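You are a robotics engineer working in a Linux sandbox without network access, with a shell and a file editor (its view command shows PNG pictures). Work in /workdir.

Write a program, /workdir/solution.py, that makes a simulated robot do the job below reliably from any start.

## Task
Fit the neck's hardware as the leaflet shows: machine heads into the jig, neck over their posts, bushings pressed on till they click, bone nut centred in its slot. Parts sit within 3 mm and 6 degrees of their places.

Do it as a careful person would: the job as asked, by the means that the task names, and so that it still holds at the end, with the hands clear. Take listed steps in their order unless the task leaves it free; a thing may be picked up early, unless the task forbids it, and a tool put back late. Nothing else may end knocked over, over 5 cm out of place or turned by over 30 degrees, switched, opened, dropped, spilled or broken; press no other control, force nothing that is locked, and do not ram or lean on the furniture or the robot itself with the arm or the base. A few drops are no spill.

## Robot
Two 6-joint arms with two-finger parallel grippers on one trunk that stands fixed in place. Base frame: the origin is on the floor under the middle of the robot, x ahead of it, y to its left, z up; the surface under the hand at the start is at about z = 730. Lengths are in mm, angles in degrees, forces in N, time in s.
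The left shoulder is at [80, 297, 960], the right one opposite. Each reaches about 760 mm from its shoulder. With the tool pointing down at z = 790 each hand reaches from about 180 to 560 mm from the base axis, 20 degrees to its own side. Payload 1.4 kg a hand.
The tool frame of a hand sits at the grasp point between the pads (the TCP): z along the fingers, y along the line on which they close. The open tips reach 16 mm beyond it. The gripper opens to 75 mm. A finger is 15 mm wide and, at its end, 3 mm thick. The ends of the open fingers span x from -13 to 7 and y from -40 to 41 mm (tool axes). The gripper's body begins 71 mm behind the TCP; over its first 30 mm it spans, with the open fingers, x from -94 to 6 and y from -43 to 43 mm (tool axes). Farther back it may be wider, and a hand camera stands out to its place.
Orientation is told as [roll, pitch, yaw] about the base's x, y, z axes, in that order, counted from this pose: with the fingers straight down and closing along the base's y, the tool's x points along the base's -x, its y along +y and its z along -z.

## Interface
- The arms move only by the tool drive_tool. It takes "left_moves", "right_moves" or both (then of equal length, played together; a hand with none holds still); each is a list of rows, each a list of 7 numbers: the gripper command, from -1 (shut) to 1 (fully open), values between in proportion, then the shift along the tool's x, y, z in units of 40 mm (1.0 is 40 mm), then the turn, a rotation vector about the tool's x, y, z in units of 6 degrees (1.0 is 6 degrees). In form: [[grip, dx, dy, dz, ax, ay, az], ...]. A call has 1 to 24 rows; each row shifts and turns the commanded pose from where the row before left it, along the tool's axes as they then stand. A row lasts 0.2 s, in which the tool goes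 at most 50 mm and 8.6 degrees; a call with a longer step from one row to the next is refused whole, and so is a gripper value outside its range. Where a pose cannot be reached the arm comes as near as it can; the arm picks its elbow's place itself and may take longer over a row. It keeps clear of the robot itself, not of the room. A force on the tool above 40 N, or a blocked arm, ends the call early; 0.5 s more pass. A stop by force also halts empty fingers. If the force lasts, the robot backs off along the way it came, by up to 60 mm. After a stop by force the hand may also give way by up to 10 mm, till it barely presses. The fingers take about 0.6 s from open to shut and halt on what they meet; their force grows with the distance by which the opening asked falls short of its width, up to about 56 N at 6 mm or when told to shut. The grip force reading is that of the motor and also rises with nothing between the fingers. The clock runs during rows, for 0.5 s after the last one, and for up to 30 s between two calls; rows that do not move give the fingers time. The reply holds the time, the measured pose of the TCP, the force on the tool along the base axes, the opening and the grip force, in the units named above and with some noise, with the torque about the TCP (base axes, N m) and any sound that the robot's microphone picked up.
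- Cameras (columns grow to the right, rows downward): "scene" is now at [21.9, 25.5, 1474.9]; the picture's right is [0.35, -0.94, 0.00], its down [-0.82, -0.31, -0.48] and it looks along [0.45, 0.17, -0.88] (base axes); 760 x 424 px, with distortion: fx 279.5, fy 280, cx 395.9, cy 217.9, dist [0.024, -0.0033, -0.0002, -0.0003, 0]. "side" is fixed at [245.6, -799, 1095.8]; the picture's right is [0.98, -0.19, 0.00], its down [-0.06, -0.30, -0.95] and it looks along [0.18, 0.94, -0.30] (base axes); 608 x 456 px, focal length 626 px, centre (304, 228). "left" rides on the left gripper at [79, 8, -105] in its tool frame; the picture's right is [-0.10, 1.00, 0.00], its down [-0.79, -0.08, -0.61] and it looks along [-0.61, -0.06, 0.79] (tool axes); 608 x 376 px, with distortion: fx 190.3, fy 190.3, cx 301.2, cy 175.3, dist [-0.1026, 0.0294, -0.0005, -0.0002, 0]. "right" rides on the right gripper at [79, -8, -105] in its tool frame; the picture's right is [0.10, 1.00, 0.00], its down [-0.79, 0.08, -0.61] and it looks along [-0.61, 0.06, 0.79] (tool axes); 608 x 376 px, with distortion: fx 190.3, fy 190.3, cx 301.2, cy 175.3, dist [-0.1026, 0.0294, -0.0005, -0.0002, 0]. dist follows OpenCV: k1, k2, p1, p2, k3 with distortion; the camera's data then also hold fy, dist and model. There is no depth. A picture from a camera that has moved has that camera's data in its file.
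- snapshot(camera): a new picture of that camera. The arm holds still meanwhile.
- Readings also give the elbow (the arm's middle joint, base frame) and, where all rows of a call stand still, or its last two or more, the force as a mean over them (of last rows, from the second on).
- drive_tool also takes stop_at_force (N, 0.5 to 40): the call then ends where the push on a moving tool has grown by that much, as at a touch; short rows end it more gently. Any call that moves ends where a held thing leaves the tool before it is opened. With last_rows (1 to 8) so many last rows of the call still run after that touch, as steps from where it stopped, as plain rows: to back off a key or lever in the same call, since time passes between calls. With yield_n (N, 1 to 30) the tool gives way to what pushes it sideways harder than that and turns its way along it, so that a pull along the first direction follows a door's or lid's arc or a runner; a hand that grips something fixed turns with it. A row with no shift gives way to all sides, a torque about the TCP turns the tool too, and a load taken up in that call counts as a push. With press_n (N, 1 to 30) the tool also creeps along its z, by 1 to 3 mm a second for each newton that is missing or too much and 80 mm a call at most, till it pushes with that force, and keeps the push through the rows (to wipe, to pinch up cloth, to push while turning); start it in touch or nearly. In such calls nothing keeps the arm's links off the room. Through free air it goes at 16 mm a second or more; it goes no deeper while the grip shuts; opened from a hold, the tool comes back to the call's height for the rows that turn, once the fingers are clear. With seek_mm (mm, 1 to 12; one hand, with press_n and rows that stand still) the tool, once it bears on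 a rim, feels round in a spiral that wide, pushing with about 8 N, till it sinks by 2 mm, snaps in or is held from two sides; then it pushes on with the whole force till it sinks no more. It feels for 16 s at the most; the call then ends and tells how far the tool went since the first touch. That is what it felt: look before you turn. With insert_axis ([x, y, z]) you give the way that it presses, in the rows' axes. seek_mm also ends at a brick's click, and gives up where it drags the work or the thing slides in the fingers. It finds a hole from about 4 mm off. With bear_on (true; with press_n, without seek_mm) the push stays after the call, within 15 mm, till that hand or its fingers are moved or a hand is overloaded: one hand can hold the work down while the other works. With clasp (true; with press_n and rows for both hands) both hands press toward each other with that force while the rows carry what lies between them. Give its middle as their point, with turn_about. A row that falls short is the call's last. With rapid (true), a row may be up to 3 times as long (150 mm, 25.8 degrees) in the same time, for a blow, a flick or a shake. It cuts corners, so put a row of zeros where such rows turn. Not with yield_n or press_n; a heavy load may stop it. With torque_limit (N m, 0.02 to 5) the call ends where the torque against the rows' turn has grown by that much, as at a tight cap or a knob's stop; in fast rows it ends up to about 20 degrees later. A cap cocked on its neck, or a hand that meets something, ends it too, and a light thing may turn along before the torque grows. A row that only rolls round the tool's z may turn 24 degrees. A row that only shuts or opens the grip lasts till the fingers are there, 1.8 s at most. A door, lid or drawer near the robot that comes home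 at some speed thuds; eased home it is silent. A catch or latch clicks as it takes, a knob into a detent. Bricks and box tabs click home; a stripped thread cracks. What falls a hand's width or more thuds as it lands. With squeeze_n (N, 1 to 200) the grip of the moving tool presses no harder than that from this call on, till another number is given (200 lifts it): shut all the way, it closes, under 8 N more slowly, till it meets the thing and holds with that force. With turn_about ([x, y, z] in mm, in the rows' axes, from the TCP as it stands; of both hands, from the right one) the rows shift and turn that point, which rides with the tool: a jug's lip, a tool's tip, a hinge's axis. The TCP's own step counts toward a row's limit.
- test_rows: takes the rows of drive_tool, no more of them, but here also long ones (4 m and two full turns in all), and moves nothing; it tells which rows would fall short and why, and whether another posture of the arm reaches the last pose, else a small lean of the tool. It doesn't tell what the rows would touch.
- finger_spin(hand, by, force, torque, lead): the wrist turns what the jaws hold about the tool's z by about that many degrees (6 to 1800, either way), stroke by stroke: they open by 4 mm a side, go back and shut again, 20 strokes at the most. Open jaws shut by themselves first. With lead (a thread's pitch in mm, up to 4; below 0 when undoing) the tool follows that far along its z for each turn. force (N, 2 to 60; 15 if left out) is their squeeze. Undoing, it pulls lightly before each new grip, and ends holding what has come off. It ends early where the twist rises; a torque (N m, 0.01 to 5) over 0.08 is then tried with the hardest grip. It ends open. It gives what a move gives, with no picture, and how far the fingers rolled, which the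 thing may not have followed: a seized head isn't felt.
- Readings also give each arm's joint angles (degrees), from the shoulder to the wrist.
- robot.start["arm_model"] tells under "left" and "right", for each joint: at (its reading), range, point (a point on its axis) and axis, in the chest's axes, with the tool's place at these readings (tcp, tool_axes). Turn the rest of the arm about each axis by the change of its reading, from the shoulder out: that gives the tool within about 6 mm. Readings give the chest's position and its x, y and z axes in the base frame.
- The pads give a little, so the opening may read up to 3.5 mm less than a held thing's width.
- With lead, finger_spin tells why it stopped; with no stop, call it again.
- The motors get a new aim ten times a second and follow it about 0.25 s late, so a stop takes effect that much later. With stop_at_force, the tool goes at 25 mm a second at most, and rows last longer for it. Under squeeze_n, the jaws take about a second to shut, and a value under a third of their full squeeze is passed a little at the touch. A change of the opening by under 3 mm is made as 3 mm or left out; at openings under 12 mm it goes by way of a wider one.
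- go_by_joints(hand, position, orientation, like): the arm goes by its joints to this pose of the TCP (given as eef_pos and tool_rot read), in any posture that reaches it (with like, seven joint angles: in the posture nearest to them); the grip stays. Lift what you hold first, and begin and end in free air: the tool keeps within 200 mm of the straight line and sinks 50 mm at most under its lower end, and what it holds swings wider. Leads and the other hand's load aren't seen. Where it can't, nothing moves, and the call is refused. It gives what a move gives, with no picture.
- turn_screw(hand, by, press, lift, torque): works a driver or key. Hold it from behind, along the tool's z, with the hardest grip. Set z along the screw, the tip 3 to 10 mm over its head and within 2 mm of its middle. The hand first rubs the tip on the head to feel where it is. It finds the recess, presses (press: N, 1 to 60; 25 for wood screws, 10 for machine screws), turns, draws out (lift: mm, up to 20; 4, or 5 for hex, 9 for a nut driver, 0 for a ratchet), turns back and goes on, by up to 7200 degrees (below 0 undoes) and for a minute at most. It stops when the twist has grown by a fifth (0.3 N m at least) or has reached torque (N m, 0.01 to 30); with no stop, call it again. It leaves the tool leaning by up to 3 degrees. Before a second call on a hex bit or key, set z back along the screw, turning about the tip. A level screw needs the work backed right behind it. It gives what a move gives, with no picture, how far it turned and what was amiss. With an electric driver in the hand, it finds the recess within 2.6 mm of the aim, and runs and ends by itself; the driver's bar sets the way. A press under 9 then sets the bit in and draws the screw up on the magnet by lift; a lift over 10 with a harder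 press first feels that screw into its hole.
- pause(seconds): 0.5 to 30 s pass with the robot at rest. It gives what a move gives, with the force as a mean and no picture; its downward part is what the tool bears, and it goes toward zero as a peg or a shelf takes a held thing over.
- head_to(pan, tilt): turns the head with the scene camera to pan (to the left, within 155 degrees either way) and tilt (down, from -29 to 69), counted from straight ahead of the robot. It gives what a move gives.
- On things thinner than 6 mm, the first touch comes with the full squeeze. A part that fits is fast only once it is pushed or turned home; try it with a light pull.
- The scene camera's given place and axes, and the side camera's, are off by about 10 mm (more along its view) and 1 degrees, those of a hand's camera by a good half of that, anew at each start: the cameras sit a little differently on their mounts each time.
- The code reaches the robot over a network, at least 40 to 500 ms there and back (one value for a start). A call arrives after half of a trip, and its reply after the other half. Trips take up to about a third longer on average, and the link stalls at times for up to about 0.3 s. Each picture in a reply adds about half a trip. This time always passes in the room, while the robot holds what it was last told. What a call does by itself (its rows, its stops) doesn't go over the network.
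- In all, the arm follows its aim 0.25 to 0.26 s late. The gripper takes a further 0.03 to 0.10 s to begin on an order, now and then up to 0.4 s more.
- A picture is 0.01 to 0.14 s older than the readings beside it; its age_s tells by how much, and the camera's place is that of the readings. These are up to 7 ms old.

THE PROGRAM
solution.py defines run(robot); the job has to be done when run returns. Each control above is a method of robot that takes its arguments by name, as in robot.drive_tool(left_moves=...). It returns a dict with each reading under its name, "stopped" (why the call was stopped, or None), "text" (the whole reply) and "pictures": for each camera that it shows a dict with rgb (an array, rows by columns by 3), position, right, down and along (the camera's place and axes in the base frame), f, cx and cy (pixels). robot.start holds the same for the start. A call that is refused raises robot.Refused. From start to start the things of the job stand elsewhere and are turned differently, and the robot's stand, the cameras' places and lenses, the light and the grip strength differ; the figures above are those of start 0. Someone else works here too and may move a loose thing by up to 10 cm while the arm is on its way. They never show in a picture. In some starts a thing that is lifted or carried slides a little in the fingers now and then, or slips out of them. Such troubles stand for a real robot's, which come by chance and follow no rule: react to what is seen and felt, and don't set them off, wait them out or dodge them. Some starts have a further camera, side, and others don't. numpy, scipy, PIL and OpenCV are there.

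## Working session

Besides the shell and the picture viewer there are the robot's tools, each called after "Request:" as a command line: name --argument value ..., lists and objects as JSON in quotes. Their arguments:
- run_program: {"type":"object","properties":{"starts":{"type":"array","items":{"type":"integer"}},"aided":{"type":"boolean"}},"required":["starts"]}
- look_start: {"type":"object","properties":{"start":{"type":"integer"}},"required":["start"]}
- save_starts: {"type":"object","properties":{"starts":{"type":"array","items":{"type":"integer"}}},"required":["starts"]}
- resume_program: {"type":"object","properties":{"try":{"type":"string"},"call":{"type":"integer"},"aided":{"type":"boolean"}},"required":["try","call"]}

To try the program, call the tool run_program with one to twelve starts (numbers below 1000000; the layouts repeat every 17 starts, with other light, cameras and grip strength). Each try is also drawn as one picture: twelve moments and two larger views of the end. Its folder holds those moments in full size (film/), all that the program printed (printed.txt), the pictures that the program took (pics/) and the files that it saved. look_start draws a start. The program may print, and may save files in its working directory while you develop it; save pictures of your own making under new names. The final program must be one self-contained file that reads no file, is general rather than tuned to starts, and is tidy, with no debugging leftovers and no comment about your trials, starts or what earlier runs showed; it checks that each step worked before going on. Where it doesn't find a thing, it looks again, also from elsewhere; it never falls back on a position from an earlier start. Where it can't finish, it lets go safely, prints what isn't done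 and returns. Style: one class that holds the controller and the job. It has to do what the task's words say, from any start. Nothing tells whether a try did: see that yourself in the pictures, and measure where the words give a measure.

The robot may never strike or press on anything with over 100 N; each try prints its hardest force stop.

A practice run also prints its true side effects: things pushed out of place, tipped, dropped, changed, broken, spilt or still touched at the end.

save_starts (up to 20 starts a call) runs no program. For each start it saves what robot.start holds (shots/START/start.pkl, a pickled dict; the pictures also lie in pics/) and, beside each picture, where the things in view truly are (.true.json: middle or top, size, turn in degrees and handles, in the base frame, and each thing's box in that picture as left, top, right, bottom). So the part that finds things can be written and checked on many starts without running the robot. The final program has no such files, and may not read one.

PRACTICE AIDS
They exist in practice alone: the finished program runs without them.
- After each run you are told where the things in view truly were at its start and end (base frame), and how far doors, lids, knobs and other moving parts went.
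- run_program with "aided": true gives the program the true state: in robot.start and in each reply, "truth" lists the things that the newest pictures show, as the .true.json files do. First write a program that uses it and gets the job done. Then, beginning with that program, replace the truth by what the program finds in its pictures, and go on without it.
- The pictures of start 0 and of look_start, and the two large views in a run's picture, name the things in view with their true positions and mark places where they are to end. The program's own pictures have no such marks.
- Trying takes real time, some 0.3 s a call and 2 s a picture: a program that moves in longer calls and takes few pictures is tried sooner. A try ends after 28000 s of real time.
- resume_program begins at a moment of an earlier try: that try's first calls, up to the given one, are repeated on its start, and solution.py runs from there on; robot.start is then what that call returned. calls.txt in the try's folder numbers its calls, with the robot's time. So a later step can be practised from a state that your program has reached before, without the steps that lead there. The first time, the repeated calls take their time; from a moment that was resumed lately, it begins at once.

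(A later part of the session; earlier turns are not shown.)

View /workdir/v/a.png

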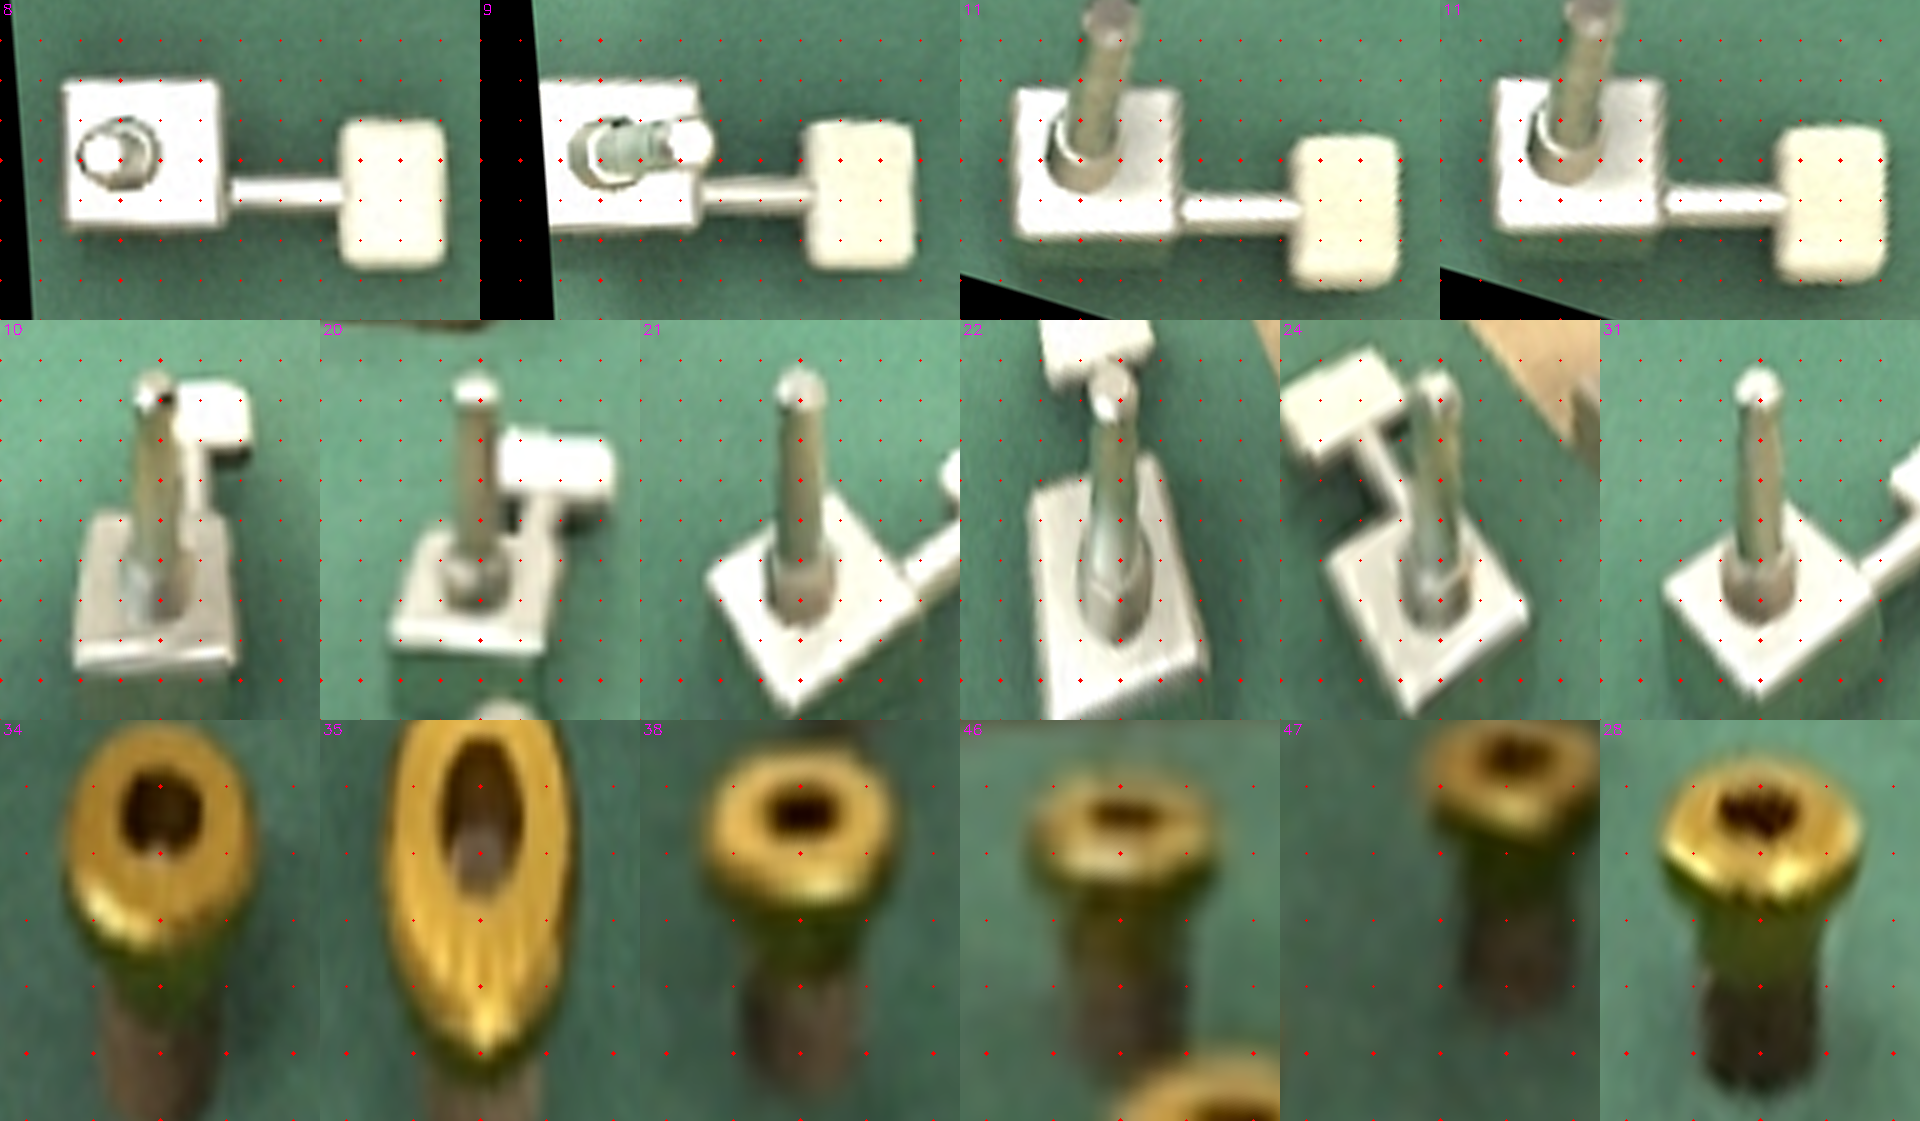

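```bash
cd /workdir && ls -la && cat kin.py base.py mk.sh
```

```text
total 156
drwxr-xr-x  7 agent agent 4096 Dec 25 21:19 .
drwxr-xr-x 22 root  root  4096 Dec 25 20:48 ..
-rw-r--r--  1 agent agent 2835 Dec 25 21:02 base.py
-rw-r--r--  1 agent agent  242 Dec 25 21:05 dump.py
-rw-r--r--  1 agent agent  931 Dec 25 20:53 e1.py
-rw-r--r--  1 agent agent  761 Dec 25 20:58 e2.py
-rw-r--r--  1 agent agent 1549 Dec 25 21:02 e3.py
-rw-r--r--  1 agent agent  242 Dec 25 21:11 e4.py
-rw-r--r--  1 agent agent 5075 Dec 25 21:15 fing.py
-rw-r--r--  1 agent agent 6220 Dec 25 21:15 finger.pkl
-rw-r--r--  1 agent agent 2301 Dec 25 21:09 fit1.py
-rw-r--r--  1 agent agent 3187 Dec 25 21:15 fit2.py
-rw-r--r--  1 agent agent 1552 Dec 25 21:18 g.pkl
-rw-r--r--  1 agent agent 3188 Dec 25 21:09 geo.py
-rw-r--r--  1 agent agent 1688 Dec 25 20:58 kin.py
-rw-r--r--  1 agent agent   64 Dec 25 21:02 mk.sh
-rw-r--r--  1 agent agent  722 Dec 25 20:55 mont.py
-rw-r--r--  1 agent agent 1346 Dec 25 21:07 ortho.py
drwxr-xr-x  2 agent agent 4096 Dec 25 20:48 pics
-rw-r--r--  1 agent agent 7898 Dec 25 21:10 poses.pkl
-rw-r--r--  1 agent agent 7898 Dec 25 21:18 poses2.pkl
drwxr-xr-x 12 agent agent 4096 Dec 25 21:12 runs
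drwxr-xr-x 19 agent agent 4096 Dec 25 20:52 shots
-rw-r--r--  1 agent agent 4747 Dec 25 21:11 solution.py
drwxr-xr-x  3 agent agent 4096 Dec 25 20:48 start0
-rw-r--r--  1 agent agent  571 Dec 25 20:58 t1.py
-rw-r--r--  1 agent agent  569 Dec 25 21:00 t2.py
-rw-r--r--  1 agent agent  785 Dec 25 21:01 t3.py
-rw-r--r--  1 agent agent 1307 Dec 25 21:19 t4.py
-rw-r--r--  1 agent agent  675 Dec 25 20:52 tab.py
drwxr-xr-x  2 agent agent 4096 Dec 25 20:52 v
-rw-r--r--  1 agent agent 6279 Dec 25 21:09 vis.py
import numpy as np
from scipy.spatial.transform import Rotation as Rot
R0=np.diag([-1.,1.,-1.])
def rpy2R(r): return Rot.from_euler('xyz',r,degrees=True).as_matrix()@R0
def R2rpy(R): return Rot.from_matrix(R@R0).as_euler('xyz',degrees=True)
def rotm(v):
    a=np.linalg.norm(v)
    if a<1e-12: return np.eye(3)
    x,y,z=v/a; K=np.array([[0,-z,y],[z,0,-x],[-y,x,0]])
    return np.eye(3)+np.sin(a)*K+(1-np.cos(a))*K@K
def rvec(R): return Rot.from_matrix(R).as_rotvec()
class Kin:
    def __init__(s,start,h):
        m=start['arm_model'][h]; J=[0,1,3,4,5,6]
        s.at=np.radians(np.array(m['at'])[J]); s.rng=np.radians(np.array(m['range'])[J])
        s.pt=np.array(m['point'])[J]+start['chest position']; s.ax=np.array(m['axis'])[J]; s.ax/=np.linalg.norm(s.ax,axis=1)[:,None]
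        s.p=np.array(m['tcp'])+start['chest position']; s.R=Rot.from_matrix(np.array(m['tool_axes']).T).as_matrix()
    def fk(s,q,jac=False):
        R=np.eye(3);t=np.zeros(3);A=[];P=[]
        for i in range(6):
            A.append(R@s.ax[i]);P.append(R@s.pt[i]+t)
            Q=rotm(s.ax[i]*(q[i]-s.at[i])); t=t+R@(s.pt[i]-Q@s.pt[i]); R=R@Q
        p=R@s.p+t
        if not jac: return p,R@s.R
        A=np.array(A);P=np.array(P)
        return p,R@s.R,np.vstack([np.cross(A,p-P).T,A.T])
    def ik(s,p,R,q=None):
        q=s.at.copy() if q is None else q.copy(); W=np.array([1,1,1,200,200,200.])
        for i in range(60):
            a,B,J=s.fk(q,True); e=np.r_[p-a,rvec(R@B.T)]*W
            if np.abs(e).max()<1e-3: break
            J=J*W[:,None]; d=np.linalg.solve(J.T@J+np.eye(6)*(1+np.linalg.norm(e)*20),J.T@e)
            q=np.clip(q+d,s.rng[:,0],s.rng[:,1])
        return q,np.linalg.norm(e)
import pickle,time
from kin import *
np.set_printoptions(suppress=True,linewidth=200,precision=2)
LOG=open('log.txt','w')
def P(*a): print(*a,file=LOG,flush=True)
CAMP={'left':np.array([79,8,-105.]),'right':np.array([79,-8,-105.])}
class B:
    def __init__(s,robot):
        s.r=robot; s.last=robot.start; s.log=[]; s.rec=[]
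        s.K={h:Kin(robot.start,h) for h in('left','right')}
        s.cmd={h:s.pose(h) for h in('left','right')}
        s.grip={'left':1.,'right':1.}
    def pose(s,h): return np.array(s.last[h+'_eef_pos'],float),rpy2R(s.last[h+'_tool_rot'])
    def q(s,h):
        return s.K[h].ik(*s.pose(h),np.radians(np.array(s.last[h+'_joint angles'])[[0,1,3,4,5,6]]))[0]
    def ok(s,h,p,R):
        q,e=s.K[h].ik(np.array(p,float),R); K=s.K[h]
        return e<0.1 and min((q-K.rng[:,0]).min(),(K.rng[:,1]-q).min())>np.radians(2)
    def rows(s,h,p,R,step=35.,ang=7.,grip=None):
        p0,Rr=s.cmd[h]; p=np.array(p,float)
        rv=Rot.from_matrix(Rr.T@R).as_rotvec(degrees=True)
        n=int(max(1,np.ceil(np.linalg.norm(p-p0)/step),np.ceil(np.linalg.norm(rv)/ang)))
        out=[];Rc=Rr
        if grip is not None: s.grip[h]=grip
        for i in range(n):
            out.append([s.grip[h],*(Rc.T@(p-p0)/n/40),*(rv/n/6)])
            Rc=Rc@Rot.from_rotvec(rv/n,degrees=True).as_matrix()
        s.cmd[h]=(p,R)
        return [[float(x) for x in r] for r in out]
    def go(s,h,p,rpy,grip=None,step=35.,ang=7.,still=1,**kw):
        R=rpy2R(rpy) if np.shape(rpy)==(3,) else rpy
        if not s.ok(h,p,R): P('unreachable',h,p,R2rpy(R)); return None
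        rows=s.rows(h,p,R,step,ang,grip)+[[s.grip[h],0,0,0,0,0,0]]*still
        while rows:
            s.last=s.r.drive_tool(**{h+'_moves':rows[:24]},**kw); rows=rows[24:]
        s.show(h)
        return s.last
    def show(s,h):
        L=s.last; p,R=s.pose(h); s.rec.append((h,s.cmd[h],dict(L,pictures=None)))
        P(h,'t',L['time_s'],'cmd',s.cmd[h][0].round(1),R2rpy(s.cmd[h][1]).round(1),'err',(p-s.cmd[h][0]).round(1),Rot.from_matrix(R@s.cmd[h][1].T).as_rotvec(degrees=True).round(1),'F',L[h+'_contact_force'],'w',L[h+'_gripper_width'],L[h+'_grasp_force'],L['stopped'],[l for l in L['text'].split('\n') if not l.startswith(('left_','right_','time_s','chest','head pan','left joints','right joints'))])
    def snap(s,c,tag=''):
        r=s.r.snapshot(camera=c); s.log.append((tag,c,dict(s.last,pictures=None),r)); return r
    def save(s): pickle.dump(s.log,open('log.pkl','wb')); pickle.dump(s.rec,open('rec.pkl','wb'))
    def look(s,h,tgt,rpy,ang,z,tag=''):
        """target seen at ang degrees from tool z (toward -x), TCP at height z"""
        R=rpy2R(rpy); d=R@[-np.sin(np.radians(ang)),0,np.cos(np.radians(ang))]
        cz=z+(R@CAMP[h])[2]; c=np.array(tgt)-d*(tgt[2]-cz)/d[2]; p=c-R@CAMP[h]
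        if s.go(h,p,R) is not None: s.snap(h,tag)
(cat kin.py; grep -v '^from kin' base.py; cat $1) > solution.py
```

```bash
cd /workdir && cat vis.py geo.py
```

```text
import numpy as np, cv2
from kin import *
COL=dict(table=(225,190,140),felt=(75,125,95),ply=(230,190,125),plyside=(105,80,45),steel=(180,185,190),black=(50,50,55),
 cork=(215,155,95),corkside=(125,85,50),maple=(230,190,105),mapleside=(125,95,40),rose=(110,80,68),roseside=(55,35,22),hole=(55,40,22),
 white=(235,235,228),ivory=(240,235,205),chrome=(215,215,210),brass=(215,175,65),unknown=(np.nan,)*3,finger=(40,40,42))
MAT={k:i for i,k in enumerate(COL)}; RGB=np.array(list(COL.values()),float)
def T_(R=np.eye(3),t=(0,0,0)):
    T=np.eye(4);T[:3,:3]=R;T[:3,3]=t;return T
def inv(T): return T_(T[:3,:3].T,-T[:3,:3].T@T[:3,3])
def tf(T,X): return np.asarray(X,float)@T[:3,:3].T+T[:3,3]
def Rz(d): return rotm(np.array([0,0,np.radians(d)]))
def twist(x): return T_(rotm(np.asarray(x[3:],float)),x[:3])
def rect(x0,x1,y0,y1,c=0):
    x0,x1=sorted((x0,x1));y0,y1=sorted((y0,y1))
    if not c: return [(x0,y0),(x1,y0),(x1,y1),(x0,y1)]
    return [(x0+c,y0),(x1-c,y0),(x1,y0+c),(x1,y1-c),(x1-c,y1),(x0+c,y1),(x0,y1-c),(x0,y0+c)]
def ring(x,y,r,n=16):
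    a=np.arange(n)*2*np.pi/n; r=r*2/(1+np.cos(np.pi/n))
    return np.c_[x+r*np.cos(a),y+r*np.sin(a)]
def prism(poly,z0,z1,top,side=None,edges='tbv',step=4.,T=None,skip=()):
    return dict(poly=np.array(poly,float),z=(z0,z1),top=top,side=side or top,edges=edges,step=step,T=np.eye(4) if T is None else T,skip=skip)
def build(solids,counts=None):
    N=[];D=[];M=[];start=[];A=[];Bb=[];S=[];I=[];k=0
    for si,s in enumerate(solids):
        p=s['poly'];z0,z1=s['z'];n=len(p);e=np.roll(p,-1,0)-p;nn=np.c_[e[:,1],-e[:,0],np.zeros(n)];nn/=np.linalg.norm(nn,axis=1)[:,None]
        nn=np.vstack([[0,0,1],[0,0,-1],nn]);pt=np.vstack([[0,0,z1],[0,0,z0],np.c_[p,np.zeros(n)]])
        nn=nn@s['T'][:3,:3].T;pt=tf(s['T'],pt)
        start.append(k);k+=n+2;N.append(nn);D.append((nn*pt).sum(1));M+=[MAT[s['top']],MAT[s['side']]]+[MAT[s['side']]]*n
        t=tf(s['T'],np.c_[p,np.full(n,z1)]);b=tf(s['T'],np.c_[p,np.full(n,z0)])
        keep=[i for i in range(n) if i not in s['skip']]
        for c,(a0,a1) in dict(t=(t,np.roll(t,-1,0)),b=(b,np.roll(b,-1,0)),v=(b,t)).items():
            if c in s['edges']: A.append(a0[keep]);Bb.append(a1[keep]);S+=[s['step']]*len(keep);I+=[si]*len(keep)
    A=np.vstack(A);Bb=np.vstack(Bb);L=np.linalg.norm(Bb-A,axis=1)
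    if counts is None: counts=np.maximum(1,np.round(L/np.array(S)).astype(int))
    idx=np.repeat(np.arange(len(A)),counts);u=np.concatenate([(np.arange(c)+.5)/c for c in counts])
    return dict(N=np.vstack(N),D=np.concatenate(D),M=np.array(M),start=np.array(start),X=A[idx]+(Bb-A)[idx]*u[:,None],dir=((Bb-A)/L[:,None])[idx],counts=counts,sid=np.array(I)[idx])
def project(pic,C):
    z=np.maximum(C[...,2],1e-3);x=C[...,0]/z;y=C[...,1]/z;k=pic.get('dist',np.zeros(5));r=np.minimum(x*x+y*y,12);f=1+r*(k[0]+r*(k[1]+r*k[4]))
    return np.stack([pic['f']*(x*f+2*k[2]*x*y+k[3]*(r+2*x*x))+pic['cx'],pic.get('fy',pic['f'])*(y*f+k[2]*(r+2*y*y)+2*k[3]*x*y)+pic['cy']],-1)
def rays(pic,uv):
    K=np.array([[pic['f'],0,pic['cx']],[0,pic.get('fy',pic['f']),pic['cy']],[0,0,1.]])
    p=cv2.undistortPointsIter(np.asarray(uv,float).reshape(-1,1,2),K,np.array(pic.get('dist',np.zeros(5)),float),None,None,(3,30,1e-4))[:,0]
    return np.c_[p,np.ones(len(p))]
def cast(items,d):
    """items: (model, T_cam_obj); d rays with z=1 -> depth, material"""
    depth=np.full(len(d),np.inf);mat=np.full(len(d),MAT['unknown'])
    for m,T in items:
        N=m['N']@T[:3,:3].T;D=m['D']+N@T[:3,3]
        den=d.astype('f4')@N.T.astype('f4');den[np.abs(den)<1e-7]=1e-7;t=D.astype('f4')/den
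        tin=np.where(den<0,t,-np.inf);a=np.maximum.reduceat(tin,m['start'],1);b=np.minimum.reduceat(np.where(den>0,t,np.inf),m['start'],1)
        a=np.where((a<b)&(a>0),a,np.inf).min(1);hit=a<depth
        if hit.any():
            depth[hit]=a[hit];mat[hit]=m['M'][np.abs(tin[hit]-a[hit,None]).argmin(1)]
    return depth,mat
def visible(pic,m,T,items,mask=None,gap=1.3,mincon=35):
    """edge samples of m that show: index, colour step"""
    C=tf(T,m['X']);uv=project(pic,C);H,W=pic['rgb'].shape[:2]
    ok=(C[:,2]>15)&(uv[:,0]>3)&(uv[:,0]<W-4)&(uv[:,1]>3)&(uv[:,1]<H-4)&((C[:,0]**2+C[:,1]**2)<5*C[:,2]**2)
    i=np.flatnonzero(ok)
    if mask is not None: i=i[~mask[uv[i,1].astype(int),uv[i,0].astype(int)]]
    if not len(i): return i,np.zeros((0,3))
    C=C[i];d=C/C[:,2:];n=np.cross(C,m['dir'][i]@T[:3,:3].T)[:,:2];ln=np.linalg.norm(n,axis=1)
    n=np.c_[n/np.maximum(ln,1e-9)[:,None],np.zeros(len(i))]/pic['f']
    dep,ma=cast(items,np.vstack([d+n*gap,d-n*gap,d+n*.15,d-n*.15]));dep=dep.reshape(4,-1);ma=ma.reshape(4,-1)
    step=RGB[ma[0]]-RGB[ma[1]]
    tol=.4+C[:,2]*.004
    good=(dep[2:].min(0)>C[:,2]-tol)&(ma[2]!=ma[3])&(np.linalg.norm(np.nan_to_num(step),axis=1)>mincon)&(ln>.25*np.linalg.norm(C,axis=1))
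    near=np.nan_to_num(RGB[ma[2]]-RGB[ma[3]])
    good&=np.linalg.norm(near-np.nan_to_num(step),axis=1)<.35*np.linalg.norm(near,axis=1)
    return i[good],step[good]
def normals(pic,C,dirC):
    uv=project(pic,C);t=project(pic,C+dirC*.05)-uv;t/=np.linalg.norm(t,axis=1)[:,None]+1e-12
    return uv,np.c_[-t[:,1],t[:,0]]
def profile(img,uv,n,step,reach):
    s=np.arange(-reach-1,reach+1.01,.5);t=np.c_[n[:,1],-n[:,0]]
    P=(uv[:,None,:]+n[:,None,:]*s[None,:,None])
    v=sum(cv2.remap(img,(P+t[:,None]*k).astype('f4'),None,cv2.INTER_LINEAR,borderMode=cv2.BORDER_REPLICATE) for k in(-.8,0,.8))/3
    v=(v*(step/(step**2).sum(1)[:,None])[:,None]).sum(2)
    return s[2:-2],(v[:,4:]-v[:,:-4]+v[:,3:-1]-v[:,1:-3])/2
def search(img,uv,n,step,reach):
    s,g=profile(img,uv,n,step,reach)
    pk=np.zeros_like(g);pk[:,1:-1]=np.where((g[:,1:-1]>=g[:,:-2])&(g[:,1:-1]>g[:,2:]),g[:,1:-1],0)
    k=np.clip((np.minimum(pk,.6)*np.exp(-.5*(s/reach)**2)).argmax(1),1,len(s)-2);r=np.arange(len(k))
    a,b,c=g[r,k-1],g[r,k],g[r,k+1]
    return s[k]+.25*np.clip((a-c)/np.minimum(a-2*b+c,-1e-6),-1,1),np.clip((pk[r,k]-.08)/.22,0,1)
def pixjac(pic,C,n):
    uv=project(pic,C);return np.stack([((project(pic,C+e*.02)-uv)*n).sum(1)/.02 for e in np.eye(3)],1)
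def draw(pic,pts,k=2,im=None,col=(255,0,0)):
    if im is None: im=cv2.resize(pic['rgb'],None,fx=k,fy=k,interpolation=cv2.INTER_CUBIC)
    for u in pts: cv2.circle(im,(int(((u[0]+.5)*k-.5)*8),int(((u[1]+.5)*k-.5)*8)),6,col,-1,cv2.LINE_AA,3)
    return im
from vis import *
G0=dict(jx=490.,jy=-90.,jw=48.,jy0=-78.,jy1=72.,jh=12.,nw=35.,jy2=569.,sw=40.,sl=57.,sh=14.,pitch=38.,px0=12.,px1=35.,pw=10.5,wall=4.,ph=19.,n0=-9.,n1=-1.,
 cw=30.,cy0=490.,cy1=550.,ch=26.,kx0=29.5,kx1=35.5,ky0=500.,ky1=540.,kh=38.,
 nx=276.,ny=-91.,hz=15.,hx=21.5,hr=4.8,hw=37.,hw2=36.,hy0=-63.,hy1=-80.,hy2=-72.,hx2=31.,hy3=-56.,hy4=61.,hy5=73.,hx5=24.,hy6=88.,
 fy0=97.,fy1=556.,fw0=21.5,fw1=28.,fz=24.,fz0=19.,ry0=88.,ry1=91.,rz=24.,sz=19.,scale=648.,f0=97.,
 bw=165.,bl=370.,br=7.5,bi=3.3,bh=2.)
def board(g):
    s=[prism(rect(-2000,2000,-2000,2000),-20,-9,'table',edges='')]
    s.append(prism(rect(-g['bw'],g['bw'],-g['bl'],g['bl'],5),-9,0,'felt','plyside','t',8,skip=(1,3,5,7)))
    for x in(-42,0):
        for y in(-18,22,62):
            s+=[prism(ring(x,y,4,8),0,16,'unknown',edges=''),prism(ring(x,y,g['br']),18-g['bh'],18,'brass','unknown','t'),prism(ring(x,y,g['bi'],12),17,18.02,'hole',edges='t')]
    s.append(prism(rect(-21-21.5,-21+21.5,117.5,122.5),8,18,'white','unknown','t'))
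    s.append(prism(rect(-21-12,-21+12,113,127),0,12,'unknown',edges=''))
    return s
def jig(g):
    s=[prism(rect(-g['jw'],g['jw'],g['jy0'],g['jy1'],4),0,g['jh'],'ply','plyside','tb',5,skip=(1,3,5,7)),
       prism(rect(-g['nw'],g['nw'],g['jy1']-5,g['jy2']),0,g['jh'],'ply','plyside','tb',8),
       prism(rect(-g['sw'],g['sw'],-g['sl'],g['sl']),g['jh'],g['sh'],'steel','steel','t')]
    w=g['wall'];a,b,c=g['px0'],g['px1'],g['pw']
    for sx in(-1,1):
        for k in(-1,0,1):
            y=k*g['pitch']
            for x0,x1,y0,y1 in((a-w,a,-c,c),(a-w,b+w,-c-w,-c),(a-w,b+w,c,c+w),(b,b+w,g['n1'],c),(b,b+w,-c,g['n0'])):
                s.append(prism(rect(sx*x0,sx*x1,y+y0,y+y1),g['sh'],g['ph'],'black',step=3.5))
        s.append(prism(rect(sx*g['kx0'],sx*g['kx1'],g['ky0'],g['ky1']),g['jh'],g['kh'],'black'))
    s.append(prism(rect(-g['cw'],g['cw'],g['cy0'],g['cy1']),g['jh'],g['ch'],'cork','corkside'))
    return s
def neck(g):
    hz=g['hz']
    s=[prism([(0,g['hy1']),(g['hw'],g['hy0']),(g['hw'],g['hy4']),(g['hx5'],g['hy5']),(-g['hx5'],g['hy5']),(-g['hw'],g['hy4']),(-g['hw2'],g['hy3']),(-g['hx2'],g['hy2'])],0,hz,'maple','mapleside','tb'),
       prism([(-g['hx5'],g['hy5']),(g['hx5'],g['hy5']),(g['fw0'],g['hy6']),(-g['fw0'],g['hy6'])],0,hz,'maple','mapleside','tb'),
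       prism([(-g['fw0'],g['fy0']),(g['fw0'],g['fy0']),(g['fw1'],g['fy1']),(-g['fw1'],g['fy1'])],g['fz0'],g['fz'],'rose','roseside','tb',8),
       prism([(-g['fw0'],g['ry0']),(g['fw0'],g['ry0']),(g['fw1'],g['fy1']),(-g['fw1'],g['fy1'])],8,g['sz'],'mapleside','mapleside',''),
       prism(rect(-g['fw0'],g['fw0'],g['ry0'],g['ry1']),g['sz'],g['rz'],'rose','roseside','tb')]
    for sx in(-1,1):
        for k in(-1,0,1): s.append(prism(ring(sx*g['hx'],k*g['pitch'],g['hr']),hz-1,hz+.02,'hole',edges='t'))
    fr=lambda n:g['f0']+g['scale']*(1-2**(-n/12))
    for n in(3,5,7,9,15,17,19,21): s.append(prism(ring(0,(fr(n)+fr(n-1))/2,3.2,10),g['fz']-1,g['fz']+.03,'white',edges='t'))
    return s
def scene(g):
    out=[]
    for f,t in((board,(394,150,739)),(jig,(g['jx'],g['jy'],739)),(neck,(g['nx'],g['ny'],753))):
        for s in f(g): s['T']=T_(t=t)@s['T'];out.append(s)
    return out
```

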